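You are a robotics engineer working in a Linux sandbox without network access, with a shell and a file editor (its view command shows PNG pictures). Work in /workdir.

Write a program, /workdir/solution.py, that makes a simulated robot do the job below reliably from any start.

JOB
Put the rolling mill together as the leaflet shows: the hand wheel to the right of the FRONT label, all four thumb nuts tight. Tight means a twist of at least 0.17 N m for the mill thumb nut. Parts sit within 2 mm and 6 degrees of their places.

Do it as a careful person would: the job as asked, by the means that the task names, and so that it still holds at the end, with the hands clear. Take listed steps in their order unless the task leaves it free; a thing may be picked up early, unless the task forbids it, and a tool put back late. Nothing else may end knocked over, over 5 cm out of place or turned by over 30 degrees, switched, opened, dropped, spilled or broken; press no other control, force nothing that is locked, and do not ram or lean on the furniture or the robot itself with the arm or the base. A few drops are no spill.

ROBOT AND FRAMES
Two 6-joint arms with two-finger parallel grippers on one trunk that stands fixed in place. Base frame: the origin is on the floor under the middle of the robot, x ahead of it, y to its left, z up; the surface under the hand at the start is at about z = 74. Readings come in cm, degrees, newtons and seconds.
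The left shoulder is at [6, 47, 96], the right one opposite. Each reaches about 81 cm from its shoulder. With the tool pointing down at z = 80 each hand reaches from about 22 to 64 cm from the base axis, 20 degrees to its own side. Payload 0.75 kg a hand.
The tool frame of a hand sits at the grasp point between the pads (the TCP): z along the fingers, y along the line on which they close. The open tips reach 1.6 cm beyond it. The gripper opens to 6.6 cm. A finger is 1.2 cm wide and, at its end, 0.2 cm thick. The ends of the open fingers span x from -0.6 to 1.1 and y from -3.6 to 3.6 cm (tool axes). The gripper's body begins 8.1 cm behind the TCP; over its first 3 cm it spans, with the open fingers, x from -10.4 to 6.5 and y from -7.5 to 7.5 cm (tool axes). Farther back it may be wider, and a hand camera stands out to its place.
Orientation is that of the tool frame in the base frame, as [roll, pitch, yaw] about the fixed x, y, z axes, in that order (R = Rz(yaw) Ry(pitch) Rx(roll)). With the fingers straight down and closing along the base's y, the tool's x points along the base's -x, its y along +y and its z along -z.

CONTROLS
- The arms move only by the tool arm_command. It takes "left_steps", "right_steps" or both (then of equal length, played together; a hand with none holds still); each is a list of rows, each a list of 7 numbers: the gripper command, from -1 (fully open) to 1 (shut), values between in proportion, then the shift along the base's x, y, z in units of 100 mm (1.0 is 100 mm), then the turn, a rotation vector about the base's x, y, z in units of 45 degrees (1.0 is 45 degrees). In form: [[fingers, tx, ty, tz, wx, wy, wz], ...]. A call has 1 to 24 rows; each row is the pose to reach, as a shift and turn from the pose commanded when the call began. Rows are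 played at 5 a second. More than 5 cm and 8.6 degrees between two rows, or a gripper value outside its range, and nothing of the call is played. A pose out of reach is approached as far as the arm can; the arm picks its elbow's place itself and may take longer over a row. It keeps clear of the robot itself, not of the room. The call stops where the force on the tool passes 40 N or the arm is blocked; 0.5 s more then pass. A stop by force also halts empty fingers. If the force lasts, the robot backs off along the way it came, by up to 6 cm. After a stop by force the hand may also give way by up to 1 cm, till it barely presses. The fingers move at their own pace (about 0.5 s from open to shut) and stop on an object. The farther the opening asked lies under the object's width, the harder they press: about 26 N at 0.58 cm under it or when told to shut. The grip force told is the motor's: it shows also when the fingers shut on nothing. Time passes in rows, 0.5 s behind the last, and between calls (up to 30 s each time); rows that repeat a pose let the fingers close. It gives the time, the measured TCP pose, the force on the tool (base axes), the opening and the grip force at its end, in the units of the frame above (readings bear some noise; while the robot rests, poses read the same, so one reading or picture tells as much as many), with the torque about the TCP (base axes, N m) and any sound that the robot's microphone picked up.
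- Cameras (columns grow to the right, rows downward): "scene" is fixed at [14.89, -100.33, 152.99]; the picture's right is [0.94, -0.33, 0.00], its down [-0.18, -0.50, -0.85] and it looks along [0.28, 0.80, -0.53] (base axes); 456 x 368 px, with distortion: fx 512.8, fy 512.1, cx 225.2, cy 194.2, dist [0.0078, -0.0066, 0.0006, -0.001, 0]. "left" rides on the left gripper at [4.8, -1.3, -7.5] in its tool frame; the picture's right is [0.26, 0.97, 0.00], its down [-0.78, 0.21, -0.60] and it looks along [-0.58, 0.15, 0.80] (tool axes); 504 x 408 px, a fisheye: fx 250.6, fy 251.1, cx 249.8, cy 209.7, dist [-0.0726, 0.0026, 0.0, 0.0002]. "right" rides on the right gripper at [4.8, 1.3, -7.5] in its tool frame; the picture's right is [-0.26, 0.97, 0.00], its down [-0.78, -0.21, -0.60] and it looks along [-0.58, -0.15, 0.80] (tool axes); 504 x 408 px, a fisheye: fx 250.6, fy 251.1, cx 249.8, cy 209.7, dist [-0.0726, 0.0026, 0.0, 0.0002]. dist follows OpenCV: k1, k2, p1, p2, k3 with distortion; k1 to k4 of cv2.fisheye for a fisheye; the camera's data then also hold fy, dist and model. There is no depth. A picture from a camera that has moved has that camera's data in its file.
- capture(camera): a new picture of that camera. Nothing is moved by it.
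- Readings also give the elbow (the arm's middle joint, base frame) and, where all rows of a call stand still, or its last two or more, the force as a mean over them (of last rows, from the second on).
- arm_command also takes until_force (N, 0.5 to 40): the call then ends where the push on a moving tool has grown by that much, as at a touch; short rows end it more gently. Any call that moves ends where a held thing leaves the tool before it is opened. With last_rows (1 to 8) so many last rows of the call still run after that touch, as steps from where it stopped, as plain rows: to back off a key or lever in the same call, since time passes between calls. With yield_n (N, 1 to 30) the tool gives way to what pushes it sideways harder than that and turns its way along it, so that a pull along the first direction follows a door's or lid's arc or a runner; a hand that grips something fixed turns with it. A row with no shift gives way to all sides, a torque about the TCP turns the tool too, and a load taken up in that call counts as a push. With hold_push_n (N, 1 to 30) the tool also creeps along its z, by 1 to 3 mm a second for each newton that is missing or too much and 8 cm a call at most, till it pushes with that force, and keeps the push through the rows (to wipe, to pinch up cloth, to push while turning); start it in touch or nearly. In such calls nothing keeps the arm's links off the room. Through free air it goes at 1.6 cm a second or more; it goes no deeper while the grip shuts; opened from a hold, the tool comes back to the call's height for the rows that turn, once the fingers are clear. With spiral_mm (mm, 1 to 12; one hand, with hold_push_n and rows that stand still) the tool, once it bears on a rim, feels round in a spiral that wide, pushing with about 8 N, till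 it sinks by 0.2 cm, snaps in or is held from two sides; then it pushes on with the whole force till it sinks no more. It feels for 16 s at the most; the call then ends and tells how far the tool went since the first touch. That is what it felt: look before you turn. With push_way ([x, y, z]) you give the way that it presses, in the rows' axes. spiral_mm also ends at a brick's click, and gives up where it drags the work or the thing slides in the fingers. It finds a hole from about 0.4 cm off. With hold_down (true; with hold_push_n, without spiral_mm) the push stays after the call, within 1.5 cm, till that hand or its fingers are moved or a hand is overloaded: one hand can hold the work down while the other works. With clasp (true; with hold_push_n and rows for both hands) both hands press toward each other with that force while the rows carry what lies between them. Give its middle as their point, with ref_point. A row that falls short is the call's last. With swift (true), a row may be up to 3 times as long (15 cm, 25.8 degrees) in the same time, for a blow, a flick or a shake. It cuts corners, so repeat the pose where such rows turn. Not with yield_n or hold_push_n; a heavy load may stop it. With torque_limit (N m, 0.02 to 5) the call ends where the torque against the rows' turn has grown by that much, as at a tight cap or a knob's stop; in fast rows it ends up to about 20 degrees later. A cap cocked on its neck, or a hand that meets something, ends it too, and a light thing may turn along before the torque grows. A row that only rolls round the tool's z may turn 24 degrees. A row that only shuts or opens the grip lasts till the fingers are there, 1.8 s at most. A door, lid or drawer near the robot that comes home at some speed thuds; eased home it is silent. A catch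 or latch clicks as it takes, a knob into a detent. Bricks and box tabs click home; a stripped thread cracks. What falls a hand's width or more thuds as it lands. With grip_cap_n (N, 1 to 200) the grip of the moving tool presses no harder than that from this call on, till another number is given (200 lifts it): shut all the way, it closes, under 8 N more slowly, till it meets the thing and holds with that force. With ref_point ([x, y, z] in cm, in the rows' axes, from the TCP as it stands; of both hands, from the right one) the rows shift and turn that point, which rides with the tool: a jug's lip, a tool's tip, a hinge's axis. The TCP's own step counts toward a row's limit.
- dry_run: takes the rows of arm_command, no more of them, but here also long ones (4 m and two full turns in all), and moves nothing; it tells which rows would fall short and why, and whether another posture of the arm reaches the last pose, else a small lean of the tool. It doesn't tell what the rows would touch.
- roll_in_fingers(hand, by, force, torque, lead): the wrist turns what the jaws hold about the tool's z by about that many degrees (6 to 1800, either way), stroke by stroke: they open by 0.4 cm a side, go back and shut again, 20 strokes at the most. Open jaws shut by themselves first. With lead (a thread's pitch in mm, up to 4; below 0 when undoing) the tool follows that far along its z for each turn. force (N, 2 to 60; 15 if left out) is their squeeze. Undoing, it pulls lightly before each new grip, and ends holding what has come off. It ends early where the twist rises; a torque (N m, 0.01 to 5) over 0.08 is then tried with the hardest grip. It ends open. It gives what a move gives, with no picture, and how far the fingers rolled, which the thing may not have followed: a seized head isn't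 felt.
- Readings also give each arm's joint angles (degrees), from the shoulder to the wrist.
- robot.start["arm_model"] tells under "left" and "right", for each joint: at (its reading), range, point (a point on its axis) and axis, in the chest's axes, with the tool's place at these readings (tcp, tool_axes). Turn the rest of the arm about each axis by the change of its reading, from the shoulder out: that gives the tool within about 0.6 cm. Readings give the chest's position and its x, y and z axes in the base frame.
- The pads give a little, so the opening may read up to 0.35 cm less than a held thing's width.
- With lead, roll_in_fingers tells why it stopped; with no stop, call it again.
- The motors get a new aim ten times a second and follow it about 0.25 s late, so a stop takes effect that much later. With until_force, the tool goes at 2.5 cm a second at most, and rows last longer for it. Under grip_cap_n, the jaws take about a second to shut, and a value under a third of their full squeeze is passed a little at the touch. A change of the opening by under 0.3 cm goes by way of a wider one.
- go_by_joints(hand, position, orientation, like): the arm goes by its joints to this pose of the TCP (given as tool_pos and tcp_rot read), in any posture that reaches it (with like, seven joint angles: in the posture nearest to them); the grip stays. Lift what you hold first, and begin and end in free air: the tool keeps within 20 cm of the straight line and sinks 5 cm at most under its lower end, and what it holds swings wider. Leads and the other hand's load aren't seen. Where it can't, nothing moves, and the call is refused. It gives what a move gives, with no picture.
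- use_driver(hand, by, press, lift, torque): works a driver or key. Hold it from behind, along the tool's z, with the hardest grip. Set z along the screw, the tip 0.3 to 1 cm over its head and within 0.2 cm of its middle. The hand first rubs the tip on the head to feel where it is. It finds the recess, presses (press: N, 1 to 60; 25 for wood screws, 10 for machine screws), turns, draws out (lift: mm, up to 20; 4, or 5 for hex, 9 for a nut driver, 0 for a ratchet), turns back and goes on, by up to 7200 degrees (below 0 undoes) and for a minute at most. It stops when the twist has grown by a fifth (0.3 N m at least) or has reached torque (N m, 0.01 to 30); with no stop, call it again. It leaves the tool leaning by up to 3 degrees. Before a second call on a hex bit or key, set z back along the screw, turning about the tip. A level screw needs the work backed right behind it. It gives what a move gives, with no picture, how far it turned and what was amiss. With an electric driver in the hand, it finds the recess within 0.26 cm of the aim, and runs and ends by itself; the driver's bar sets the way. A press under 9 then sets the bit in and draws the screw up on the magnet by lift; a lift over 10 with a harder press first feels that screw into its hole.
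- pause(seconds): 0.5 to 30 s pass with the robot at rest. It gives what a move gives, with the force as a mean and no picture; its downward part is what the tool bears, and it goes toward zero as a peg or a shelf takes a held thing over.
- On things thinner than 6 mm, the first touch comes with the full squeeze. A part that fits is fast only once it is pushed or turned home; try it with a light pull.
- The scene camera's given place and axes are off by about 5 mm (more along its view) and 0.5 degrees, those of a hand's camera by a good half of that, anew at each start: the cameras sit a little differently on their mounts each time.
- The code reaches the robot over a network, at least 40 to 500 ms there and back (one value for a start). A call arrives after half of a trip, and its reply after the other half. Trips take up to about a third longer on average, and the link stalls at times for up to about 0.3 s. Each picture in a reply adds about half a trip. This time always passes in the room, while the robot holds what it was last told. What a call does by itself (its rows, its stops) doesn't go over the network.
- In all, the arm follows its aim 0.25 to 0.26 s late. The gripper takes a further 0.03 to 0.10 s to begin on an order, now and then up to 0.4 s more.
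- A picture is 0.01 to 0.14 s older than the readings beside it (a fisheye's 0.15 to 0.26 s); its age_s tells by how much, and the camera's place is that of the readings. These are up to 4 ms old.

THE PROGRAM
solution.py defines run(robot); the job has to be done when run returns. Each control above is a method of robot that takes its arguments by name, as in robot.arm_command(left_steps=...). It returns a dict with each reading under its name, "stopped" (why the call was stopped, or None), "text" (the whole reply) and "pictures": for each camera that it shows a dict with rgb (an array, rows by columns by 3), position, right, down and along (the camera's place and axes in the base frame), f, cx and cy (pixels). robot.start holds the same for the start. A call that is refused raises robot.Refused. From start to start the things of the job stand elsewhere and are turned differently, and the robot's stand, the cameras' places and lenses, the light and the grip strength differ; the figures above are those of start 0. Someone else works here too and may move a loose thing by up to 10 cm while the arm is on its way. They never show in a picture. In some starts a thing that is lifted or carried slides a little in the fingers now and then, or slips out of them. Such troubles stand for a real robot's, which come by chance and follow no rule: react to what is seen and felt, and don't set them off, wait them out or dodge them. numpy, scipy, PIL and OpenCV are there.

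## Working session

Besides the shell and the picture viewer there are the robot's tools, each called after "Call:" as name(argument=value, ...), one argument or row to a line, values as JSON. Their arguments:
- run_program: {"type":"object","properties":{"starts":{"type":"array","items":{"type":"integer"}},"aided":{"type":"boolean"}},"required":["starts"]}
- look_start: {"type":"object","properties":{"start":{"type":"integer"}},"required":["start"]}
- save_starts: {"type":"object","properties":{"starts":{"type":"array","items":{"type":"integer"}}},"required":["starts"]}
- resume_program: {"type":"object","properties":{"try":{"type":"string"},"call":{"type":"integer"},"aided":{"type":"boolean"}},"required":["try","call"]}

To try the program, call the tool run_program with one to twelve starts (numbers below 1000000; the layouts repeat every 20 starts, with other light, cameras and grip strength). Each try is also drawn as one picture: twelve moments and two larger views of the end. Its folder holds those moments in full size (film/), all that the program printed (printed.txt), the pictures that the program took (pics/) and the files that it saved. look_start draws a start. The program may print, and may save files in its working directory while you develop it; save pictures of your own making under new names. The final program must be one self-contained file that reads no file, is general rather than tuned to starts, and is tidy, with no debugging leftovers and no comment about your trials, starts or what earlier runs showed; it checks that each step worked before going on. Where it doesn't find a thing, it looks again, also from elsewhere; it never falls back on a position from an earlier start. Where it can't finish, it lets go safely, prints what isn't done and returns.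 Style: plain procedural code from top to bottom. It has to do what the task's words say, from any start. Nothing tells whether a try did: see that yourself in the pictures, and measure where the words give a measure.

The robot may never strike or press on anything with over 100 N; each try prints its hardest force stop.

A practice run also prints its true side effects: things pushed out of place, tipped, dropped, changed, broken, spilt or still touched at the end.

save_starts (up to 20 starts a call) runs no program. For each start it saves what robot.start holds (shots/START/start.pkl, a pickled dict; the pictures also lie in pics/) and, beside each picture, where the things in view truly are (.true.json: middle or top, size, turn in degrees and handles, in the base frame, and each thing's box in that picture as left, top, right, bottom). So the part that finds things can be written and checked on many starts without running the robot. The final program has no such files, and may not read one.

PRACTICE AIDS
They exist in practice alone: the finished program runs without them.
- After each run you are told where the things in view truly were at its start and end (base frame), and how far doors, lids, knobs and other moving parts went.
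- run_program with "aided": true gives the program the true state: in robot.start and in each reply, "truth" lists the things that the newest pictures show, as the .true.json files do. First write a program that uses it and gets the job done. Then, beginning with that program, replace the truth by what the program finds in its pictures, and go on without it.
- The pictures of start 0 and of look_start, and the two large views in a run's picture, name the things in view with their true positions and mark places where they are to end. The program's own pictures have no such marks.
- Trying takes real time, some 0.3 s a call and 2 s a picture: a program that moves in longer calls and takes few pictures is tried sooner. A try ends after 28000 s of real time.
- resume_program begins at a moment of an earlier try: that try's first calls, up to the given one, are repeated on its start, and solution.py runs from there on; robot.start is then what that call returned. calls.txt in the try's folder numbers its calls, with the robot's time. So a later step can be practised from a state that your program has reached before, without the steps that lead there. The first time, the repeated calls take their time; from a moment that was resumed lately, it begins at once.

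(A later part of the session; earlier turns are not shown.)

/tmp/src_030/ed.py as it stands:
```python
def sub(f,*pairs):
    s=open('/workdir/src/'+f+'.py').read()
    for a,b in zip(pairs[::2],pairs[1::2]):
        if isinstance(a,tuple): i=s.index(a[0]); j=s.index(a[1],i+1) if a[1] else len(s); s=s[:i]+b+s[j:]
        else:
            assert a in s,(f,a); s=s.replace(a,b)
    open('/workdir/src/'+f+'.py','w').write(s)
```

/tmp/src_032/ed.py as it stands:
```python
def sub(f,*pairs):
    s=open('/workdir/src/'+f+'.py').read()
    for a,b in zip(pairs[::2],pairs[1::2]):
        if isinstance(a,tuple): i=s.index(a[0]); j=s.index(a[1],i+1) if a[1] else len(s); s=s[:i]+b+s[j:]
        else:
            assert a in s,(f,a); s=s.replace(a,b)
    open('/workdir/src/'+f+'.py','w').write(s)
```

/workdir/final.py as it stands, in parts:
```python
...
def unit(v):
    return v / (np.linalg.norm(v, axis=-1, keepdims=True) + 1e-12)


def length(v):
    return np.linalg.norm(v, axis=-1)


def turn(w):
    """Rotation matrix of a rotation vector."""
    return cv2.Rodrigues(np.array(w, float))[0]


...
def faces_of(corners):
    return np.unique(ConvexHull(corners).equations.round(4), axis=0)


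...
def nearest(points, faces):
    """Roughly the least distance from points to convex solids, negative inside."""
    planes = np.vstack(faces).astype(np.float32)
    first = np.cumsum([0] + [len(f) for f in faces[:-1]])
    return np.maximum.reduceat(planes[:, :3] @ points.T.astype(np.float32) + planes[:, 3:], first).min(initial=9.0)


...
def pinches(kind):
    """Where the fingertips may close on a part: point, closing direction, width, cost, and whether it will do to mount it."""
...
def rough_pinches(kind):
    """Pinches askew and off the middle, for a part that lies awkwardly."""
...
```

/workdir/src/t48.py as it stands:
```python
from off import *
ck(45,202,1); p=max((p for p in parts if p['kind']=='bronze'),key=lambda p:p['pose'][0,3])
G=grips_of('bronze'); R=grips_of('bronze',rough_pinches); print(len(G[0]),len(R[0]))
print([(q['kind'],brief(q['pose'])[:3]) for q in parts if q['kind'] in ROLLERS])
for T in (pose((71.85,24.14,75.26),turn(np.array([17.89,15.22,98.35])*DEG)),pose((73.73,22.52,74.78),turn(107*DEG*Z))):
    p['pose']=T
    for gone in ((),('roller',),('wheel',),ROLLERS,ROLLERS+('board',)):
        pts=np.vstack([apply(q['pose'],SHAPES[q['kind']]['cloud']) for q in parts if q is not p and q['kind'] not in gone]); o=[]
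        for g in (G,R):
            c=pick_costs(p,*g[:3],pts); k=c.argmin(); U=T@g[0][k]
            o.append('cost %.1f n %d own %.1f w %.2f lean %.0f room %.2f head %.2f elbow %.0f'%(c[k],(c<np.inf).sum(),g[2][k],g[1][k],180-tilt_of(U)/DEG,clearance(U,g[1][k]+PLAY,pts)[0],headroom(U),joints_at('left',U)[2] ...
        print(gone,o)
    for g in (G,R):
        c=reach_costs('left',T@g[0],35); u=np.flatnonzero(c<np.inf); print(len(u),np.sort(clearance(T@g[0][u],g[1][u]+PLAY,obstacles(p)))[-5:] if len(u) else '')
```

```bash
cd /workdir/src; export OMP_NUM_THREADS=1 OPENBLAS_NUM_THREADS=1; python3 - <<'E'
from ed import sub
sub('p9_plan','''    """Pinches askew and off the middle, for a part that lies awkwardly."""
''','''    """Pinches across a block's corners, or askew and off the middle, for a part that lies awkwardly."""
    if kind in BLOCKS:
        for way, depth, shift in itertools.product((1, -1), (0.35, 0.6, 0.9), (-0.3, 0, 0.3)):
            axis, height = unit(np.array([1.67, 1.235 * way, 0])), SHAPES[kind]['corners'][:, 2].max() - depth
            yield height * Z + shift * np.cross(Z, axis), axis, 4.15, 5 - depth + 2 * abs(shift), False
''')
E
python3 t48.py; (timeout 500 python3 t16.py "[1,2,10,18]" v > /tmp/t16_new.txt 2>&1); cut -c1-200 /tmp/t16_new.txt | grep -v "plan \(nut\|gear\|yoke\|handle\|wheel\|roller\)" | grep -v " seat " | head -70
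```

```text
288 70840
[('wheel', array([59.52, 30.12, 77.73])), ('roller', array([66.75, 30.2 , 77.85]))]
() ['none', 'cost 6.5 n 22 own 4.7 w 4.15 lean 37 room 0.50 head 0.77 elbow 41']
('roller',) ['none', 'cost 5.7 n 48 own 4.1 w 4.15 lean 37 room 0.83 head 0.26 elbow 42']
('wheel',) ['none', 'cost 6.5 n 24 own 4.7 w 4.15 lean 37 room 0.50 head 0.77 elbow 41']
('wheel', 'roller') ['none', 'cost 5.7 n 102 own 4.1 w 4.15 lean 37 room 0.87 head 0.26 elbow 42']
('wheel', 'roller', 'board') ['cost 4.2 n 4 own 1.0 w 3.00 lean 50 room 3.00 head 0.00 elbow 49', 'cost 5.1 n 288 own 3.0 w 3.15 lean 39 room 2.75 head 0.24 elbow 42']
4 [-2.39 -1.79 -0.84 -0.8 ]
288 [0.5  0.56 0.61 0.7  0.83]
() ['none', 'cost 10.4 n 1 own 5.2 w 4.15 lean 40 room 0.10 head 0.81 elbow 38']
('roller',) ['none', 'cost 10.4 n 2 own 5.2 w 4.15 lean 40 room 0.10 head 0.81 elbow 38']
('wheel',) ['none', 'cost 9.2 n 3 own 5.2 w 4.15 lean 40 room 0.31 head 0.81 elbow 38']
('wheel', 'roller') ['none', 'cost 7.9 n 25 own 4.7 w 4.15 lean 45 room 0.66 head 0.79 elbow 45']
('wheel', 'roller', 'board') ['none', 'cost 7.6 n 69 own 4.4 w 4.15 lean 45 room 3.00 head 0.54 elbow 45']
0 
69 [-0.1  -0.08 -0.05 -0.05  0.1 ]
plan bronze [  35.2   -3.4   75.6   -0.    -0.  -168. ] cost 6.0 left [ 37.56  24.5   75.58   0.     0.   150.  ] lean 0 0 2.45 4
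plan double [ 33.     6.9   75.9  -21.33  -0.93 173.73] cost 5.7 left [ 45.06  27.5   76.33   0.     0.   150.  ] lean 4 10 2.45 6
plan cap [ 37.5  14.8  76.    0.    0.  -55. ] cost 5.8 left [ 39.06  38.    75.17   0.     0.   -30.  ] lean 0 0 2.45 4
plan double [ 70.    18.2   75.2   74.14 -61.11 -61.11] cost 15.9 left [40.56 23.   76.33  0.    0.   90.  ] lean 41 49 3.7150607738159738 15
1 [40. 10.] 7| doL(15.9) yoR!(30) geR(6.8) haR!(30) 61
plan cap [49.5 -0.9 76.   0.   0.  16. ] cost 10.8 right [ 48.56  -2.    75.97   0.     0.   -30.  ] lean 30 30 3.0 6
plan bronze [ 72.9   22.9   75.3  -15.15  18.38 -77.96] cost 18.8 left [  53.06   34.     75.58   -0.     -0.   -150.  ] lean 41 60 4.15 4
2 [45. 15.] 4| brL(18.8) yoR!(55) geR(6.8) geR(6.9) haR(6.8) 35
plan double [ 31.5   15.3   75.2   64.79 -75.86 -75.86] cost 10.3 left [43.56 29.   76.33  0.    0.    0.  ] lean 40 50 3.0 19
10 [40. 10.] 4| yoR!(30) geR(7.5) haR!(30) 21
plan cap [  38.7   12.1   76.    -0.    -0.  -138. ] cost 5.4 left [40.06 21.5  75.97  0.    0.    0.  ] lean 15 15 2.45 6
plan bronze [ 28.   -2.4  74.8   0.    0.  118. ] cost 12.1 left [50.56  8.   75.58  0.    0.   60.  ] lean 5 5 4.15 19
plan double [ 45.5   36.1   75.2   26.05 112.84 112.84] cost 10.6 left [44.56 38.   75.53  0.    0.    0.  ] lean 45 45 3.0 5
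18 [38.  8.] 4| brL(12.1) doL(10.6) yoR(19.5) geR!(30) 28
```

```bash
cd /workdir/src; export OMP_NUM_THREADS=1 OPENBLAS_NUM_THREADS=1; cat > t50.py <<'E'
from off import *
for kind,ws in (('double',(3.71506,)),('bronze',(3.94112,2.53474,4.0,3.71,3.46))):
    half=SHAPES[kind]['corners'].max(0)
    for point,axis,width,cost,_ in rough_pinches(kind):
        if any(abs(width-w)<(2e-5 if len(str(w))>5 else 2e-3) for w in ws):
            ends=[]
            for s in (1,-1):
                t=np.min((half*np.sign(s*axis+1e-9)-point)/(s*axis+1e-9)); ends.append(point+t*s*axis)
            print(kind,'%.3f %.1f'%(width,cost),point,axis,*ends)
E
python3 t50.py; for r in 043_start222 032_start142 045_start202; do ls ../runs/$r* | head -3; done; grep -h "^.*plan bronze \[ *7" ../runs/0[34]*/out.txt | cut -c1-220;  grep -h "^.*plan double \[ *\(69\|70\)" ../runs/0[34]*/out.txt | cut -c1-220
```

```text
double 3.715 4.6 [0.   0.08 0.71] [ 0.9  -0.22  0.37] [ 1.67 -0.32  1.4 ] [-1.67  0.49  0.02]
bronze 3.459 3.7 [ 0.   -0.07 -0.16] [ 0.96 -0.28 -0.01] [ 1.67 -0.57 -0.17] [-1.67  0.42 -0.15]
bronze 3.460 4.9 [ 0.21 -0.   -0.19] [0.34 0.81 0.48] [0.73 1.23 0.54] [-0.21 -0.98 -0.78]
bronze 2.535 2.8 [ 0.21 -0.    0.13] [-0.01  1.   -0.05] [0.2  1.23 0.07] [ 0.22 -1.24  0.2 ]
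bronze 3.461 4.1 [ 0.    0.21 -0.12] [ 0.96 -0.18 -0.22] [ 1.67 -0.11 -0.5 ] [-1.67  0.54  0.25]
bronze 3.709 5.8 [-0.    0.28  0.33] [ 0.9   0.07 -0.42] [ 1.67  0.4  -0.45] [-0.96  0.21  0.78]
bronze 3.941 6.6 [ 0.   -0.15  0.41] [ 0.83 -0.52 -0.19] [ 1.67 -1.2   0.02] [-1.6   0.85  0.78]
bronze 3.461 6.3 [ 0.41 -0.    0.23] [0.44 0.81 0.39] [1.04 1.14 0.78] [-0.27 -1.24 -0.37]
bronze 4.002 6.6 [ 0.    0.49 -0.17] [ 0.81 -0.34 -0.48] [ 1.04  0.05 -0.78] [-1.62  1.17  0.78]
bronze 3.708 6.1 [ 0.    0.6  -0.29] [0.9  0.43 0.01] [ 1.35  1.23 -0.27] [-1.67 -0.19 -0.3 ]
calls.txt
film
film.png
calls.txt
ck_0.pkl
ck_1.pkl
calls.txt
ck_0.pkl
ck_1.pkl
[191 222s] plan bronze [72.28 24.17 75.2  15.84 16.18 99.59] cost inf left seat lean 20 1 2.45 1
[191 232s] plan bronze [72.28 24.17 75.2  15.84 16.18 99.59] cost 18.1 left [52.04 42.44 74.78  0.    0.   30.  ] lean 37 55 3.737337350772088 9
[185 302s] plan bronze [71.55 25.14 74.83 -1.87 -1.35 69.95] cost 11.0 left [ 58.8   37.79  74.78   0.     0.   120.  ] lean 32 30 3.0 5
[211 389s] plan bronze [71.35 25.07 74.78 -0.   -0.   69.88] cost 12.1 left [ 58.73  37.76  74.78   0.     0.   120.  ] lean 30 30 3.0 5
[154 236s] plan bronze [72.04 24.13 75.21 16.18 15.13 99.24] cost inf left seat lean 19 0 2.45 0
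[154 243s] plan bronze [72.04 24.13 75.21 16.18 15.13 99.24] cost 20.6 left [56.43 49.95 74.78  0.    0.   30.  ] lean 32 51 3.906105386709666 12
[170 269s] plan bronze [ 73.73  22.52  74.78  -0.     0.   107.03] cost inf left seat lean 0 0 2.45 0
[170 269s] plan bronze [ 73.73  22.52  74.78  -0.     0.   107.03] cost inf left seat lean 0 0 2.45 0
[180 287s] plan bronze [ 73.75  22.52  74.78  -0.     0.   107.04] cost inf left seat lean 0 0 2.45 0
[180 287s] plan bronze [ 73.75  22.52  74.78  -0.     0.   107.04] cost inf left seat lean 0 0 2.45 0
[190 306s] plan bronze [ 73.74  22.52  74.78  -0.    -0.   107.23] cost inf left seat lean 0 0 2.45 0
[190 306s] plan bronze [ 73.74  22.52  74.78  -0.    -0.   107.23] cost inf left seat lean 0 0 2.45 0
[200 325s] plan bronze [ 73.77  22.5   74.78  -0.     0.   107.03] cost inf left seat lean 0 0 2.45 0
[200 325s] plan bronze [ 73.77  22.5   74.78  -0.     0.   107.03] cost inf left seat lean 0 0 2.45 0
[210 344s] plan bronze [ 73.76  22.52  74.78  -0.     0.   107.06] cost inf left seat lean 0 0 2.45 0
[210 344s] plan bronze [ 73.76  22.52  74.78  -0.     0.   107.06] cost inf left seat lean 0 0 2.45 0
[220 362s] plan bronze [ 73.76  22.49  74.78  -0.     0.   107.05] cost inf left seat lean 0 0 2.45 0
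[220 362s] plan bronze [ 73.76  22.49  74.78  -0.     0.   107.05] cost inf left seat lean 0 0 2.45 0
[230 381s] plan bronze [ 73.75  22.5   74.78  -0.     0.   107.06] cost inf left seat lean 0 0 2.45 0
[230 381s] plan bronze [ 73.75  22.5   74.78  -0.     0.   107.06] cost inf left seat lean 0 0 2.45 0
[240 399s] plan bronze [ 73.71  22.52  74.78  -0.     0.   107.02] cost inf left seat lean 0 0 2.45 0
[240 399s] plan bronze [ 73.71  22.52  74.78  -0.     0.   107.02] cost inf left seat lean 0 0 2.45 0
[190 291s] plan bronze [71.38 25.18 74.78 -0.   -0.   69.45] cost 12.4 left [ 58.72  37.76  74.78   0.     0.   120.  ] lean 30 30 3.0 5
[371 421s] plan double [70.23 18.52 75.32 61.99 75.18 79.34] cost inf left seat lean 87 0 2.45 0
[371 431s] plan double [70.23 18.52 75.32 61.99 75.18 79.34] cost 17.7 left [  58.64   36.79   75.53   -0.   -180.      0.  ] lean 46 47 3.4495315604493353 8
[277 418s] plan double [70.28 18.53 75.24 63.69 77.35 77.35] cost inf left seat lean 90 0 2.45 0
[277 431s] plan double [70.28 18.53 75.24 63.69 77.35 77.35] cost 25.6 left [ 57.17  41.25  75.23   0.   127.28 127.28] lean 38 38 3.5010793193108842 8
```

```bash
cd /workdir/src; export OMP_NUM_THREADS=1 OPENBLAS_NUM_THREADS=1; python3 - <<'E'
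from ed import sub
sub('p9_plan',('def rough_pinches(kind):','@functools.cache\ndef grips_of'),'''def rough_pinches(kind):
    """Pinches askew and off the middle, for a part that lies awkwardly. A block is better taken across its corners
    than at the very edge of a side, from which it would squirt."""
    chance, rows, corners = np.random.default_rng(1), pinches(kind), SHAPES[kind]['corners']
    for point, axis, width, cost, _ in rows * (900 // len(rows)):
        skew, shift = (np.cross(axis, chance.uniform(-size, size, 3)) for size in (32 * DEG, 0.3 * width))
        point, closing = point + shift, turn(skew) @ axis
        if kind in BLOCKS:
            touches = point + np.outer((0.5, -0.5), width * (closing / (closing @ axis) - axis))
            cost += 5 * np.maximum(abs(touches) - corners.max(0) + 0.2, 0).sum()
        if nearest(np.array([point]), [faces_of(corners)]) < -0.35:
            yield point, closing, width + 1.6 * length(skew), cost + 1 + 5 * length(skew) + 3 * length(shift), False
    if kind in BLOCKS:
        for way, depth, shift in itertools.product((1, -1), (0.35, 0.6, 0.9), (-0.3, 0, 0.3)):
            corner = corners.max(0) * [1, way, 0]
            point = (corners[:, 2].max() - depth) * Z + shift * np.cross(Z, unit(corner))
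            yield point, unit(corner), 2 * length(corner), 5.4 - depth + 2 * abs(shift), False


''')
E
python3 t48.py | head -3; (timeout 500 python3 t16.py "[1,2,10,18]" v > /tmp/t16_new.txt 2>&1); cut -c1-200 /tmp/t16_new.txt | grep -v "plan \(nut\|gear\|yoke\|handle\|wheel\|roller\)" | grep -v " seat " | head -70
```

```text
288 70840
[('wheel', array([59.52, 30.12, 77.73])), ('roller', array([66.75, 30.2 , 77.85]))]
() ['none', 'cost 6.9 n 21 own 5.1 w 4.15 lean 37 room 0.50 head 0.77 elbow 41']
plan bronze [  35.2   -3.4   75.6   -0.    -0.  -168. ] cost 6.0 left [ 37.56  24.5   75.58   0.     0.   150.  ] lean 0 0 2.45 4
plan double [ 33.     6.9   75.9  -21.33  -0.93 173.73] cost 5.7 left [ 45.06  27.5   76.33   0.     0.   150.  ] lean 4 10 2.45 6
plan cap [ 37.5  14.8  76.    0.    0.  -55. ] cost 5.8 left [ 39.06  38.    75.17   0.     0.   -30.  ] lean 0 0 2.45 4
plan double [ 70.    18.2   75.2   74.14 -61.11 -61.11] cost 15.9 left [40.56 23.   76.33  0.    0.   90.  ] lean 41 49 3.7150607738159738 15
1 [40. 10.] 7| doL(15.9) yoR!(30) geR(6.8) haR!(30) 47
plan cap [49.5 -0.9 76.   0.   0.  16. ] cost 10.8 right [ 48.56  -2.    75.97   0.     0.   -30.  ] lean 30 30 3.0 6
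plan bronze [ 72.9   22.9   75.3  -15.15  18.38 -77.96] cost 19.2 left [  53.06   34.     75.58   -0.     -0.   -150.  ] lean 41 60 4.154094365803454 4
2 [45. 15.] 4| brL(19.2) yoR!(55) geR(6.8) geR(6.9) haR(6.8) 28
plan double [ 31.5   15.3   75.2   64.79 -75.86 -75.86] cost 10.3 left [43.56 29.   76.33  0.    0.    0.  ] lean 40 50 3.0 19
10 [40. 10.] 4| yoR!(30) geR(7.5) haR!(30) 21
plan cap [  38.7   12.1   76.    -0.    -0.  -138. ] cost 5.4 left [40.06 21.5  75.97  0.    0.    0.  ] lean 15 15 2.45 6
plan bronze [ 28.   -2.4  74.8   0.    0.  118. ] cost 12.2 left [ 40.06  42.5   74.78   0.     0.   150.  ] lean 0 0 3.4585593828132857 22
plan double [ 45.5   36.1   75.2   26.05 112.84 112.84] cost 10.6 left [44.56 38.   75.53  0.    0.    0.  ] lean 45 45 3.0 5
18 [38.  8.] 4| brL(12.2) doL(10.6) yoR(19.5) geR!(30) 25
```

```bash
cd /workdir/src; cp sol_full.py ../solution.py; cat ../solution.py
```

```text
exec(open('/workdir/src/live.py').read())
whole=run
def run(robot):
  try: whole(Rec(robot))
  except Exception: note(traceback.format_exc())
  finally: save()
```

Call:
run_program(
  starts=[242,262,241,238,234,236,217,219],
)

```text
start 242: the program ran to its end; ended at 1803 s after 1084 calls; force stops 0; side effects: none; picture: runs/046_start242/film.png
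truly, at the start (base frame, cm): bronze bearing block middle [46.0, 42.3, 74.8], turned 164.0 degrees; bronze bearing block middle [72.9, 22.9, 75.3], turned -169.0 degrees; hand wheel roller middle [60.4, 28.1, 77.9], turned -90.0 degrees; double bearing block middle [37.9, 28.6, 75.5], turned 3.0 degrees; double bearing block middle [37.7, -0.3, 75.5], turned -104.0 degrees; plain roller middle [67.7, 29.0, 77.9], turned -90.0 degrees; blue bearing cap middle [62.1, 42.7, 75.2], turned -52.0 degrees; blue bearing cap middle [49.5, -0.9, 76.0], turned -74.0 degrees; mill yoke middle [65.8, -21.4, 76.5], turned -34.0 degrees; adjusting gear middle [38.3, -16.8, 75.5], turned 85.0 degrees; adjusting gear middle [45.1, -26.9, 75.0], turned -20.0 degrees; gap handle middle [53.8, -15.6, 77.2], turned -93.0 degrees; mill thumb nut middle [44.6, 15.3, 75.5], turned -113.0 degrees; mill thumb nut middle [45.0, 8.2, 75.5], turned -90.0 degrees; mill thumb nut middle [45.0, 2.4, 75.5], turned -90.0 degrees; mill thumb nut middle [43.7, -5.8, 75.5], turned 110.0 degrees
truly, at the end (base frame, cm): hand wheel roller middle [58.1, 7.2, 79.7], turned -93.0 degrees; double bearing block middle [57.9, 4.0, 81.3], turned -93.0 degrees; plain roller middle [58.1, 8.3, 82.8], turned -93.0 degrees; blue bearing cap middle [57.9, 4.0, 84.1], turned -93.0 degrees; mill yoke middle [58.1, 8.2, 86.7], turned -93.0 degrees; adjusting gear middle [57.8, 4.1, 87.4], turned -149.0 degrees; adjusting gear middle [58.3, 12.4, 87.4], turned -58.0 degrees; gap handle middle [58.1, 8.2, 88.8], turned -93.0 degrees; mill thumb nut middle [62.7, 12.1, 86.9], turned -148.0 degrees; mill thumb nut middle [62.2, 3.7, 86.9], turned -18.0 degrees; mill thumb nut middle [54.1, 12.6, 86.9], turned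 -106.0 degrees; mill thumb nut middle [53.6, 4.2, 86.9], turned 79.0 degrees
The mill is assembled.

start 262: the program ran to its end; ended at 2578 s after 1294 calls; force stops 1, the hardest at 40 N; side effects: none; picture: runs/046_start262/film.png
truly, at the start (base frame, cm): bronze bearing block middle [46.0, 42.3, 74.8], turned 164.0 degrees; bronze bearing block middle [72.9, 22.9, 75.3], turned -169.0 degrees; hand wheel roller middle [60.4, 28.1, 77.9], turned -90.0 degrees; double bearing block middle [37.9, 28.6, 75.5], turned 3.0 degrees; double bearing block middle [37.7, -0.3, 75.5], turned -104.0 degrees; plain roller middle [67.7, 29.0, 77.9], turned -90.0 degrees; blue bearing cap middle [62.1, 42.7, 75.2], turned -52.0 degrees; blue bearing cap middle [49.5, -0.9, 76.0], turned -74.0 degrees; mill yoke middle [65.8, -21.4, 76.5], turned -34.0 degrees; adjusting gear middle [38.3, -16.8, 75.5], turned 85.0 degrees; adjusting gear middle [45.1, -26.9, 75.0], turned -20.0 degrees; gap handle middle [53.8, -15.6, 77.2], turned -93.0 degrees; mill thumb nut middle [44.6, 15.3, 75.5], turned -113.0 degrees; mill thumb nut middle [45.0, 8.2, 75.5], turned -90.0 degrees; mill thumb nut middle [45.0, 2.4, 75.5], turned -90.0 degrees; mill thumb nut middle [43.7, -5.8, 75.5], turned 110.0 degrees
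truly, at the end (base frame, cm): hand wheel roller middle [57.1, 6.7, 79.7], turned -103.0 degrees; double bearing block middle [56.3, 3.5, 81.3], turned -103.0 degrees; plain roller middle [57.3, 7.7, 82.8], turned 77.0 degrees; blue bearing cap middle [56.3, 3.5, 84.1], turned 77.0 degrees; mill yoke middle [57.3, 7.7, 86.7], turned 77.0 degrees; adjusting gear middle [56.4, 3.6, 87.4], turned -47.0 degrees; adjusting gear middle [58.2, 11.8, 87.4], turned 111.0 degrees; gap handle middle [57.3, 7.7, 88.8], turned -103.0 degrees; mill thumb nut middle [54.0, 12.6, 86.9], turned -96.0 degrees; mill thumb nut middle [52.2, 4.4, 86.9], turned -134.0 degrees; mill thumb nut middle [62.4, 10.7, 86.9], turned 138.0 degrees; mill thumb nut middle [60.6, 2.5, 86.9], turned -1.0 degrees
Trying again, because the nut is not where it was.
Trying again, because the arm was stopped on its way.
Trying again, because the roller is not where it was.
Trying again, because a roller was not found.
The mill is assembled.

start 241: the program ran to its end; ended at 2198 s after 1210 calls; force stops 0; side effects: none; picture: runs/046_start241/film.png
truly, at the start (base frame, cm): bronze bearing block middle [35.2, -3.4, 75.6], turned 102.0 degrees; bronze bearing block middle [51.2, 39.7, 74.8], turned 23.0 degrees; hand wheel roller middle [55.4, 23.1, 77.9], turned -90.0 degrees; double bearing block middle [33.0, 6.9, 75.9], turned 85.0 degrees; double bearing block middle [70.0, 18.2, 75.2], turned -169.0 degrees; plain roller middle [62.7, 24.0, 77.9], turned -90.0 degrees; blue bearing cap middle [37.5, 14.8, 76.0], turned -145.0 degrees; blue bearing cap middle [51.4, 34.1, 75.7], turned 17.0 degrees; mill yoke middle [58.6, -19.3, 77.1], turned -160.0 degrees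; adjusting gear middle [44.3, 17.7, 75.8], turned -63.0 degrees; adjusting gear middle [44.5, -29.9, 75.0], turned 111.0 degrees; gap handle middle [35.8, -28.3, 76.9], turned -7.0 degrees; mill thumb nut middle [40.0, 9.0, 75.5], turned -90.0 degrees; mill thumb nut middle [40.0, 3.2, 75.5], turned -90.0 degrees; mill thumb nut middle [40.0, -2.6, 75.5], turned -90.0 degrees; mill thumb nut middle [38.9, -8.6, 75.5], turned 172.0 degrees
truly, at the end (base frame, cm): hand wheel roller middle [51.9, 2.1, 79.7], turned -99.0 degrees; double bearing block middle [51.4, -1.1, 81.3], turned -99.0 degrees; plain roller middle [52.0, 3.0, 82.8], turned -99.0 degrees; blue bearing cap middle [51.4, -1.1, 84.1], turned 81.0 degrees; mill yoke middle [52.2, 3.1, 86.7], turned -99.0 degrees; adjusting gear middle [51.5, -1.0, 87.4], turned -110.0 degrees; adjusting gear middle [52.7, 7.2, 87.4], turned -111.0 degrees; gap handle middle [52.1, 3.1, 88.8], turned -98.0 degrees; mill thumb nut middle [56.9, 6.5, 86.9], turned -118.0 degrees; mill thumb nut middle [48.4, 7.8, 86.9], turned -94.0 degrees; mill thumb nut middle [55.7, -1.8, 86.9], turned -141.0 degrees; mill thumb nut middle [47.2, -0.5, 86.9], turned 134.0 degrees
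Trying again, because the gear does not sit right.
The mill is assembled.

start 238: the program ran to its end; ended at 744 s after 404 calls; force stops 0; side effects: mill frame was pushed out of place; picture: runs/046_start238/film.png
truly, at the start (base frame, cm): bronze bearing block middle [31.4, 39.9, 74.8], turned 124.0 degrees; bronze bearing block middle [28.0, -2.4, 74.8], turned 28.0 degrees; hand wheel roller middle [50.4, 23.1, 77.9], turned -90.0 degrees; double bearing block middle [37.1, 29.2, 76.3], turned 135.0 degrees; double bearing block middle [45.5, 36.1, 75.2], turned 64.0 degrees; plain roller middle [57.7, 24.0, 77.9], turned -90.0 degrees; blue bearing cap middle [28.4, 20.9, 75.7], turned -62.0 degrees; blue bearing cap middle [38.7, 12.1, 76.0], turned 132.0 degrees; mill yoke middle [59.5, -11.6, 76.1], turned -90.0 degrees; adjusting gear middle [40.8, -32.1, 75.0], turned 40.0 degrees; adjusting gear middle [51.4, -26.9, 75.8], turned -103.0 degrees; gap handle middle [27.9, -20.4, 76.4], turned 108.0 degrees; mill thumb nut middle [33.8, 13.1, 75.5], turned -176.0 degrees; mill thumb nut middle [35.0, 3.2, 75.5], turned -90.0 degrees; mill thumb nut middle [34.2, -4.2, 75.5], turned -129.0 degrees; mill thumb nut middle [35.0, -8.4, 75.5], turned -90.0 degrees
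truly, at the end (base frame, cm): bronze bearing block middle [31.4, 39.9, 74.8], turned 124.0 degrees; bronze bearing block middle [42.7, -10.2, 75.6], turned 150.0 degrees; hand wheel roller middle [50.3, 23.2, 77.9], turned -90.0 degrees; double bearing block middle [37.0, 29.3, 76.3], turned 135.0 degrees; double bearing block middle [45.5, 36.1, 75.2], turned 64.0 degrees; plain roller middle [57.6, 24.1, 77.9], turned -90.0 degrees; blue bearing cap middle [28.3, 20.9, 75.6], turned -62.0 degrees; blue bearing cap middle [38.7, 21.5, 76.0], turned -90.0 degrees; mill yoke middle [59.4, -11.5, 76.1], turned -90.0 degrees; adjusting gear middle [40.8, -32.1, 75.0], turned 40.0 degrees; adjusting gear middle [51.4, -26.8, 75.8], turned -103.0 degrees; gap handle middle [27.9, -20.4, 76.4], turned 108.0 degrees; mill thumb nut middle [33.4, 24.5, 75.5], turned -166.0 degrees; mill thumb nut middle [44.0, 26.0, 75.5], turned -58.0 degrees; mill thumb nut middle [31.9, -3.5, 75.5], turned -128.0 degrees; mill thumb nut middle [34.9, -8.3, 75.5], turned -90.0 degrees
Trying again, because the bronze has shifted in the fingers.
Trying again, because the bronze has shifted in the fingers.
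Trying again, because the bronze has shifted in the fingers.
Trying again, because the bronze has shifted in the fingers.
Trying again, because the bronze has shifted in the fingers.
Trying again, because the bronze has shifted in the fingers.
Trying again, because the bronze has shifted in the fingers.
Trying again, because the bronze has shifted in the fingers.
Trying again, because the bronze has shifted in the fingers.
Not done: mounting a bronze, mounting a bronze, mounting a wheel, mounting a double, mounting a double, mounting a roller, mounting a cap, mounting a cap, mounting a yoke, mounting a nut, mounting a nut, mounting a nut, mounting a nut, tightening a nut, tightening a nut, tightening a nut, tightening a nut, mounting a gear, mounting a gear, mounting the handle, putting the mill back.

start 234: the program ran to its end; ended at 2082 s after 1168 calls; force stops 0; side effects: none; picture: runs/046_start234/film.png
truly, at the start (base frame, cm): bronze bearing block middle [35.7, 25.8, 75.6], turned 106.0 degrees; bronze bearing block middle [67.8, 10.0, 75.3], turned -8.0 degrees; hand wheel roller middle [55.4, 23.1, 77.9], turned -90.0 degrees; double bearing block middle [55.3, 34.8, 75.9], turned -72.0 degrees; double bearing block middle [48.0, -10.7, 76.3], turned -124.0 degrees; plain roller middle [62.7, 24.0, 77.9], turned -90.0 degrees; blue bearing cap middle [37.7, 19.2, 76.0], turned -108.0 degrees; blue bearing cap middle [34.5, 38.4, 75.2], turned -94.0 degrees; mill yoke middle [59.5, -17.0, 77.1], turned -90.0 degrees; adjusting gear middle [48.6, -19.2, 75.8], turned 48.0 degrees; adjusting gear middle [34.6, -26.9, 75.7], turned 13.0 degrees; gap handle middle [54.6, -30.2, 76.4], turned 152.0 degrees; mill thumb nut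 middle [41.7, 9.1, 75.5], turned 133.0 degrees; mill thumb nut middle [40.0, 3.2, 75.5], turned -90.0 degrees; mill thumb nut middle [40.0, -2.6, 75.5], turned -90.0 degrees; mill thumb nut middle [40.6, -7.3, 75.5], turned -7.0 degrees
truly, at the end (base frame, cm): hand wheel roller middle [51.8, 1.9, 79.7], turned -100.0 degrees; double bearing block middle [51.3, -1.3, 81.3], turned -99.0 degrees; plain roller middle [52.0, 2.9, 82.8], turned -100.0 degrees; blue bearing cap middle [51.3, -1.3, 84.1], turned -99.0 degrees; mill yoke middle [52.1, 2.9, 86.7], turned -99.0 degrees; adjusting gear middle [51.4, -1.2, 87.4], turned 2.0 degrees; adjusting gear middle [52.7, 7.1, 87.4], turned 25.0 degrees; gap handle middle [52.1, 2.9, 88.8], turned -99.0 degrees; mill thumb nut middle [48.4, 7.7, 86.9], turned 102.0 degrees; mill thumb nut middle [56.9, 6.3, 86.9], turned -81.0 degrees; mill thumb nut middle [55.6, -2.0, 86.9], turned 171.0 degrees; mill thumb nut middle [47.1, -0.6, 86.9], turned -21.0 degrees
Trying again, because the gear does not sit right.
The mill is assembled.

start 236: the program ran to its end; ended at 1762 s after 1019 calls; force stops 0; side effects: none; picture: runs/046_start236/film.png
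truly, at the start (base frame, cm): bronze bearing block middle [65.1, 14.5, 75.6], turned -32.0 degrees; bronze bearing block middle [35.1, 6.2, 75.6], turned 57.0 degrees; hand wheel roller middle [55.4, 23.1, 77.9], turned -90.0 degrees; double bearing block middle [31.9, 12.9, 75.5], turned -81.0 degrees; double bearing block middle [34.3, 24.0, 76.0], turned 49.0 degrees; plain roller middle [62.7, 24.0, 77.9], turned -90.0 degrees; blue bearing cap middle [52.0, 34.5, 75.5], turned 88.0 degrees; blue bearing cap middle [45.7, 19.3, 76.0], turned 139.0 degrees; mill yoke middle [65.5, -17.3, 76.6], turned -75.0 degrees; adjusting gear middle [33.9, -11.0, 75.6], turned -166.0 degrees; adjusting gear middle [45.0, -19.7, 75.8], turned -50.0 degrees; gap handle middle [53.2, -30.0, 76.4], turned 129.0 degrees; mill thumb nut middle [41.9, 9.0, 75.5], turned 154.0 degrees; mill thumb nut middle [40.0, 3.2, 75.5], turned -90.0 degrees; mill thumb nut middle [41.6, -2.0, 75.5], turned -38.0 degrees; mill thumb nut middle [40.0, -8.4, 75.5], turned -90.0 degrees
truly, at the end (base frame, cm): hand wheel roller middle [52.1, 2.4, 79.7], turned -98.0 degrees; double bearing block middle [51.7, -0.9, 81.3], turned 82.0 degrees; plain roller middle [52.2, 3.3, 82.8], turned -98.0 degrees; blue bearing cap middle [51.7, -0.8, 84.1], turned 82.0 degrees; mill yoke middle [52.3, 3.2, 86.7], turned -97.0 degrees; adjusting gear middle [51.8, -0.9, 87.4], turned -108.0 degrees; adjusting gear middle [52.8, 7.4, 87.4], turned -63.0 degrees; gap handle middle [52.3, 3.3, 88.8], turned 83.0 degrees; mill thumb nut middle [57.1, 6.9, 86.9], turned 108.0 degrees; mill thumb nut middle [48.6, 8.0, 86.9], turned -121.0 degrees; mill thumb nut middle [56.0, -1.4, 86.9], turned -90.0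 degrees; mill thumb nut middle [47.5, -0.3, 86.9], turned -132.0 degrees
The mill is assembled.

start 217: the program ran to its end; ended at 1767 s after 1077 calls; force stops 0; side effects: none; picture: runs/046_start217/film.png
truly, at the start (base frame, cm): bronze bearing block middle [27.1, 24.0, 74.8], turned -78.0 degrees; bronze bearing block middle [56.8, 13.9, 75.6], turned 7.0 degrees; hand wheel roller middle [50.4, 23.1, 77.9], turned -90.0 degrees; double bearing block middle [28.9, 12.0, 76.1], turned 30.0 degrees; double bearing block middle [50.3, -8.4, 76.3], turned 101.0 degrees; plain roller middle [57.7, 24.0, 77.9], turned -90.0 degrees; blue bearing cap middle [52.9, 34.5, 75.6], turned -66.0 degrees; blue bearing cap middle [61.0, -5.8, 76.0], turned -42.0 degrees; mill yoke middle [54.5, -17.0, 77.1], turned -90.0 degrees; adjusting gear middle [43.1, -32.3, 75.0], turned -117.0 degrees; adjusting gear middle [27.9, -4.5, 75.4], turned -43.0 degrees; gap handle middle [30.8, -25.5, 77.2], turned -117.0 degrees; mill thumb nut middle [34.7, 14.4, 75.5], turned -10.0 degrees; mill thumb nut middle [33.9, 4.8, 75.5], turned 139.0 degrees; mill thumb nut middle [35.0, -2.6, 75.5], turned -90.0 degrees; mill thumb nut middle [34.1, -12.5, 75.5], turned 8.0 degrees
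truly, at the end (base frame, cm): hand wheel roller middle [48.1, 2.4, 79.7], turned -93.0 degrees; double bearing block middle [47.9, -0.9, 81.3], turned 87.0 degrees; plain roller middle [48.2, 3.3, 82.8], turned -93.0 degrees; blue bearing cap middle [47.9, -0.9, 84.1], turned -93.0 degrees; mill yoke middle [48.1, 3.2, 86.7], turned -92.0 degrees; adjusting gear middle [48.3, 7.5, 87.4], turned -170.0 degrees; adjusting gear middle [47.9, -0.9, 87.4], turned -13.0 degrees; gap handle middle [48.1, 3.3, 88.8], turned 87.0 degrees; mill thumb nut middle [52.2, -1.2, 86.9], turned 6.0 degrees; mill thumb nut middle [44.1, 7.7, 86.9], turned 179.0 degrees; mill thumb nut middle [52.7, 7.2, 86.9], turned -95.0 degrees; mill thumb nut middle [43.6, -0.7, 86.9], turned -1.0 degrees; purple cloth middle [67.7, -42.4, 74.0], its own corners [[54.9, -29.3, 74.1], [54.4, -54.2, 74.1], [79.7, -54.9, 74.1], [80.1, -30.0, 74.2]], 100% lying open
Trying again, because the nut is not where it was.
Trying again, because the gear does not sit right.
Trying again, because the gear does not sit right.
Trying again, because the handle does not sit right.
The mill is assembled.

start 219: the program ran to its end; ended at 1596 s after 903 calls; force stops 2, the hardest at 40 N; side effects: none; picture: runs/046_start219/film.png
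truly, at the start (base frame, cm): bronze bearing block middle [58.4, 25.3, 75.6], turned 24.0 degrees; bronze bearing block middle [29.4, 52.8, 74.8], turned 13.0 degrees; hand wheel roller middle [50.4, 38.1, 77.9], turned -90.0 degrees; double bearing block middle [42.3, 41.9, 76.3], turned 130.0 degrees; double bearing block middle [65.7, 29.8, 75.5], turned 163.0 degrees; plain roller middle [57.7, 39.0, 77.9], turned -90.0 degrees; blue bearing cap middle [64.7, 36.8, 75.2], turned -41.0 degrees; blue bearing cap middle [36.7, 39.9, 76.0], turned -44.0 degrees; mill yoke middle [58.0, -5.0, 77.1], turned 37.0 degrees; adjusting gear middle [30.7, -13.2, 75.6], turned 50.0 degrees; adjusting gear middle [41.8, -3.1, 75.8], turned 76.0 degrees; gap handle middle [41.8, -15.6, 76.4], turned -175.0 degrees; mill thumb nut middle [35.0, 24.0, 75.5], turned -90.0 degrees; mill thumb nut middle [36.2, 19.9, 75.5], turned 67.0 degrees; mill thumb nut middle [34.2, 11.8, 75.5], turned -70.0 degrees; mill thumb nut middle [36.2, 3.0, 75.5], turned 131.0 degrees
truly, at the end (base frame, cm): hand wheel roller middle [49.0, 17.1, 79.7], turned -90.0 degrees; double bearing block middle [49.0, 13.7, 81.3], turned 90.0 degrees; plain roller middle [49.0, 17.9, 82.8], turned -90.0 degrees; blue bearing cap middle [49.0, 13.7, 84.1], turned -90.0 degrees; mill yoke middle [49.0, 17.9, 86.7], turned -90.0 degrees; adjusting gear middle [49.0, 22.2, 87.4], turned 124.0 degrees; adjusting gear middle [49.1, 13.7, 87.4], turned 79.0 degrees; gap handle middle [49.0, 17.9, 88.8], turned -87.0 degrees; mill thumb nut middle [53.3, 22.2, 86.9], turned -90.0 degrees; mill thumb nut middle [53.3, 13.8, 86.9], turned 34.0 degrees; mill thumb nut middle [44.7, 13.8, 86.9], turned -103.0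 degrees; mill thumb nut middle [44.7, 22.2, 86.9], turned -174.0 degrees; mill frame middle [49.0, 18.0, 81.1], turned -90.0 degrees; brown work board middle [46.0, 18.0, 75.9], turned -90.0 degrees
Trying again, because the double is not where it was.
Trying again, because the arm was stopped on its way.
Trying again, because the yoke slipped from the fingers.
The mill is assembled.
```

```bash
cd /workdir; cat lg; grep -n "plan bronze\|room\|held\|TROUBLE\|SHOVED\|line\|pick" runs/046_start238/out.txt | cut -c1-190 | sed -n 1,90p
```

```text
#!/bin/bash
# lg RUN START [from-call to-call]
f=$(ls -d /workdir/runs/$(printf %03d $1)_start$2 /workdir/runs/$(printf %03d $1)_start$2_* 2>/dev/null | head -1)/out.txt
if [ -n "$3" ]; then awk -v a=$3 -v b=${4:-99999} '{ if (match($0,/^\[[0-9]+/)) n=substr($0,2,RLENGTH-1)+0; if (n>=a && n<=b) print }' $f; else grep -E "TROUBLE|RETRY|GAVE|Error|SEATED|!!|SHOVED|DROPPED|LANDED" $f | grep -v torque; fi | tr -s ' ' | sed 's/\[ /[/g; s/ \]/]/g; s/\([ [-]\)0\.\([0-9]\)/\1.\2/g; s/^\[\([0-9]*\) [0-9]*s\]/\1/' | cut -c1-200
24:[58 140s]   pick 0.63 [37.76 12.13 75.94 -1.3   1.28 42.27] [-0.12 -0.01 -0.03 -0.73  1.63 -0.1 ]
25:[66 145s]   held 0.59 [ 0.06  0.04 -0.09 -0.43  1.46 -0.2 ] 2.45
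27:[72 153s] plan bronze [ 27.13  -2.41  74.84   2.     1.77 117.64] cost 14.6 left [  40.77  -11.4    75.58   -0.     -0.   -120.  ] lean 47 45 3.0 11
28:[75 157s]   pick 0.67 [ 27.28  -2.29  74.83   1.02   0.67 117.77] [ 0.04 -0.19 -0.   -1.2   0.23  0.13]
31:[87 169s]   held 0.64 [-0.08 -0.02  0.04  0.6   0.04  1.25] 3.28
35:[97 189s]   pick 0.68 [33.32 -4.31 75.45  1.76  0.07 -1.37] [-0.07 -0.06 -0.05  1.76  0.05 -2.84]
37:[103 193s]   held 0.66 [ 0.09 -0.   -0.11 -0.33  3.9   0.01] 2.29
40:[111 210s]   pick 0.60 [34.12  3.25 75.55 -1.37 -0.67 -1.74] [ 0.   -0.03  0.05 -1.37 -0.69 -0.67]
41:[117 214s]   held 0.66 [ 0.15 -0.   -0.13  0.    3.27 -0.02] 2.29
44:[124 228s]   pick 0.59 [32.84 13.2  75.59 -0.64 -0.49 -8.98] [-0.06  0.01  0.09 -0.61 -0.53 -1.86]
45:[130 233s]   held 0.68 [ 0.05  0.01 -0.05 -0.69  2.51  0.  ] 2.29
65:[163 273s] SHOVED [38.57  7.91 74.84 -0.66  0.11  2.85] [38.16  8.09 74.8   0.    0.    0.16]
67:[163 273s] plan bronze [  40.83  -11.51   75.58   -0.     -0.   -120.  ] cost 7.3 right seat lean 5 5 2.45 3
68:[166 278s]   pick 0.58 [  40.99  -11.74   75.6     0.99   -0.38 -119.74] [0.12 0.25 0.02 0.68 0.55 0.26]
69:[172 285s]   held 0.70 [ 0.07 -0.01 -0.04 -0.42  0.75  0.02] 2.41
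70:[175 291s]   held 0.46 [-0.01  0.01 -0.02 -0.07 -0.51 -0.22] 2.39
72:[175 291s]   line [-0.5  -1.02  8.54] [-0.83  1.06 -0.31]
73:[175 291s]   room 0.21
74:[175 291s] TROUBLE the bronze has shifted in the fingers
77:[188 308s] plan bronze [  40.99  -11.74   75.6     0.99   -0.38 -119.74] cost 7.4 right seat lean 5 5 2.45 3
78:[191 313s]   pick 0.64 [  41.13  -11.53   75.61    0.22   -0.45 -120.01] [-0.25  0.02  0.   -0.27 -0.58 -0.27]
79:[199 318s]   held 0.65 [ 0.1  -0.02 -0.04  0.08  0.5   0.08] 2.41
80:[202 324s]   held 0.47 [-0.01  0.   -0.   -0.06 -0.64 -0.07] 2.39
82:[202 324s]   line [-0.25 -0.62  8.63] [-0.5   0.79 -0.73]
83:[202 324s]   room 0.26
84:[202 324s] TROUBLE the bronze has shifted in the fingers
88:[215 342s] plan bronze [  41.13  -11.53   75.61    0.22   -0.45 -120.01] cost 7.8 right seat lean 5 5 2.45 3
89:[218 347s]   pick 0.62 [  41.23  -11.39   75.59    0.14   -0.72 -120.25] [-0.18  0.01 -0.02  0.16 -0.17 -0.23]
90:[224 352s]   held 0.70 [ 0.03 -0.01 -0.06 -0.18  0.04 -0.08] 2.39
91:[227 357s]   held 0.47 [-0.01 -0.   -0.02  0.33 -0.75 -0.12] 2.39
93:[227 357s]   line [-0.4  -0.66  8.74] [ 0.13  0.87 -0.24]
94:[227 357s]   room 0.07
95:[227 357s] TROUBLE the bronze has shifted in the fingers
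98:[241 377s] plan bronze [  41.23  -11.39   75.59    0.14   -0.72 -120.25] cost 8.8 right seat lean 5 5 2.45 3
99:[244 382s]   pick 0.62 [  41.28  -11.14   75.61    0.28   -0.44 -120.51] [-0.24 -0.08  0.02 -0.15  0.21 -0.26]
100:[252 386s]   held 0.67 [ 0.23 -0.01 -0.08 -0.24  0.47 -0.11] 2.39
101:[255 391s]   held 0.46 [-0.01 -0.   -0.01  0.07 -0.7   0.09] 2.39
103:[255 391s]   line [-0.18 -0.73  8.99] [-0.19  0.99 -0.51]
104:[255 391s]   room 0.06
105:[255 391s] TROUBLE the bronze has shifted in the fingers
108:[268 410s] plan bronze [  41.28  -11.14   75.61    0.28   -0.44 -120.51] cost 9.1 right seat lean 5 5 2.45 3
109:[271 415s]   pick 0.63 [  41.35  -11.11   75.66    0.25   -0.55 -120.2 ] [-0.06  0.04  0.05  0.07 -0.07  0.31]
110:[280 421s]   held 0.64 [ 0.13 -0.01 -0.01  0.07  0.78  0.34] 2.39
111:[283 426s]   held 0.48 [-0.01 -0.01 -0.01  0.37 -0.92 -0.2 ] 2.39
113:[283 426s]   line [-0.31 -0.83  8.62] [-0.29  1.24 -0.39]
114:[283 426s]   room 0.33
115:[283 426s] TROUBLE the bronze has shifted in the fingers
119:[296 444s] plan bronze [  41.35  -11.11   75.66    0.25   -0.55 -120.2 ] cost 9.8 right seat lean 5 5 2.45 3
120:[300 450s]   pick 0.66 [  41.52  -10.89   75.6     0.31   -0.44 -120.36] [-0.28  0.04 -0.05 -0.06  0.09 -0.16]
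121:[305 455s]   held 0.65 [ 0.03 -0.01 -0.05 -0.18  0.19 -0.  ] 2.39
122:[308 460s]   held 0.48 [-0.02 -0.01  0.01  0.13 -0.36 -0.02] 2.39
124:[308 460s]   line [-0.35 -0.85  8.46] [-0.5   0.87 -0.01]
125:[308 460s]   room 0.31
126:[308 460s] TROUBLE the bronze has shifted in the fingers
129:[322 482s] plan bronze [  41.52  -10.89   75.6     0.31   -0.44 -120.36] cost 10.5 right seat lean 5 5 2.45 3
130:[325 487s]   pick 0.63 [  41.51  -10.78   75.57    0.71    0.25 -120.78] [-0.08 -0.07 -0.03 -0.33  0.56 -0.42]
131:[331 491s]   held 0.68 [ 0.07 -0.02 -0.08  0.35  1.11  0.7 ] 2.41
132:[334 497s]   held 0.48 [-0.01  0.01 -0.03 -0.17 -0.84 -0.17] 2.41
134:[334 497s]   line [-0.41 -0.87  8.59] [-0.53  1.02 -0.1 ]
135:[334 497s]   room 0.07
136:[334 497s] TROUBLE the bronze has shifted in the fingers
140:[348 518s] plan bronze [  41.51  -10.78   75.57    0.71    0.25 -120.78] cost 11.3 right seat lean 4 5 2.45 3
141:[351 523s]   pick 0.61 [  41.7   -10.5    75.61    0.46   -0.45 -120.4 ] [-0.34  0.02  0.04  0.4  -0.46  0.38]
142:[357 528s]   held 0.66 [ 0.03 -0.02 -0.03  0.06  0.29  0.25] 2.39
143:[360 533s]   held 0.47 [-0.01 -0.   -0.01  0.12 -0.51 -0.04] 2.39
145:[360 533s]   line [-0.4  -0.66  8.9 ] [-0.09  0.8  -0.21]
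146:[360 533s]   room 0.05
147:[360 533s] TROUBLE the bronze has shifted in the fingers
150:[373 550s] plan bronze [  41.7   -10.5    75.61    0.46   -0.45 -120.4 ] cost 8.8 right seat lean 5 5 2.45 3
151:[377 556s]   pick 0.64 [  41.72  -10.45   75.58    0.84   -0.27 -120.19] [-0.05 -0.01 -0.03  0.02  0.35  0.21]
152:[387 562s]   held 0.62 [ 0.02 -0.02 -0.3  -0.12  1.12  0.06] 2.43
153:[390 567s]   held 0.47 [-0.01  0.   -0.    0.12 -1.06 -0.37] 2.43
155:[390 568s]   line [-0.28 -0.83  8.61] [-0.41  1.37 -0.13]
156:[390 568s]   room 0.40
157:[390 568s] TROUBLE the bronze has shifted in the fingers
```

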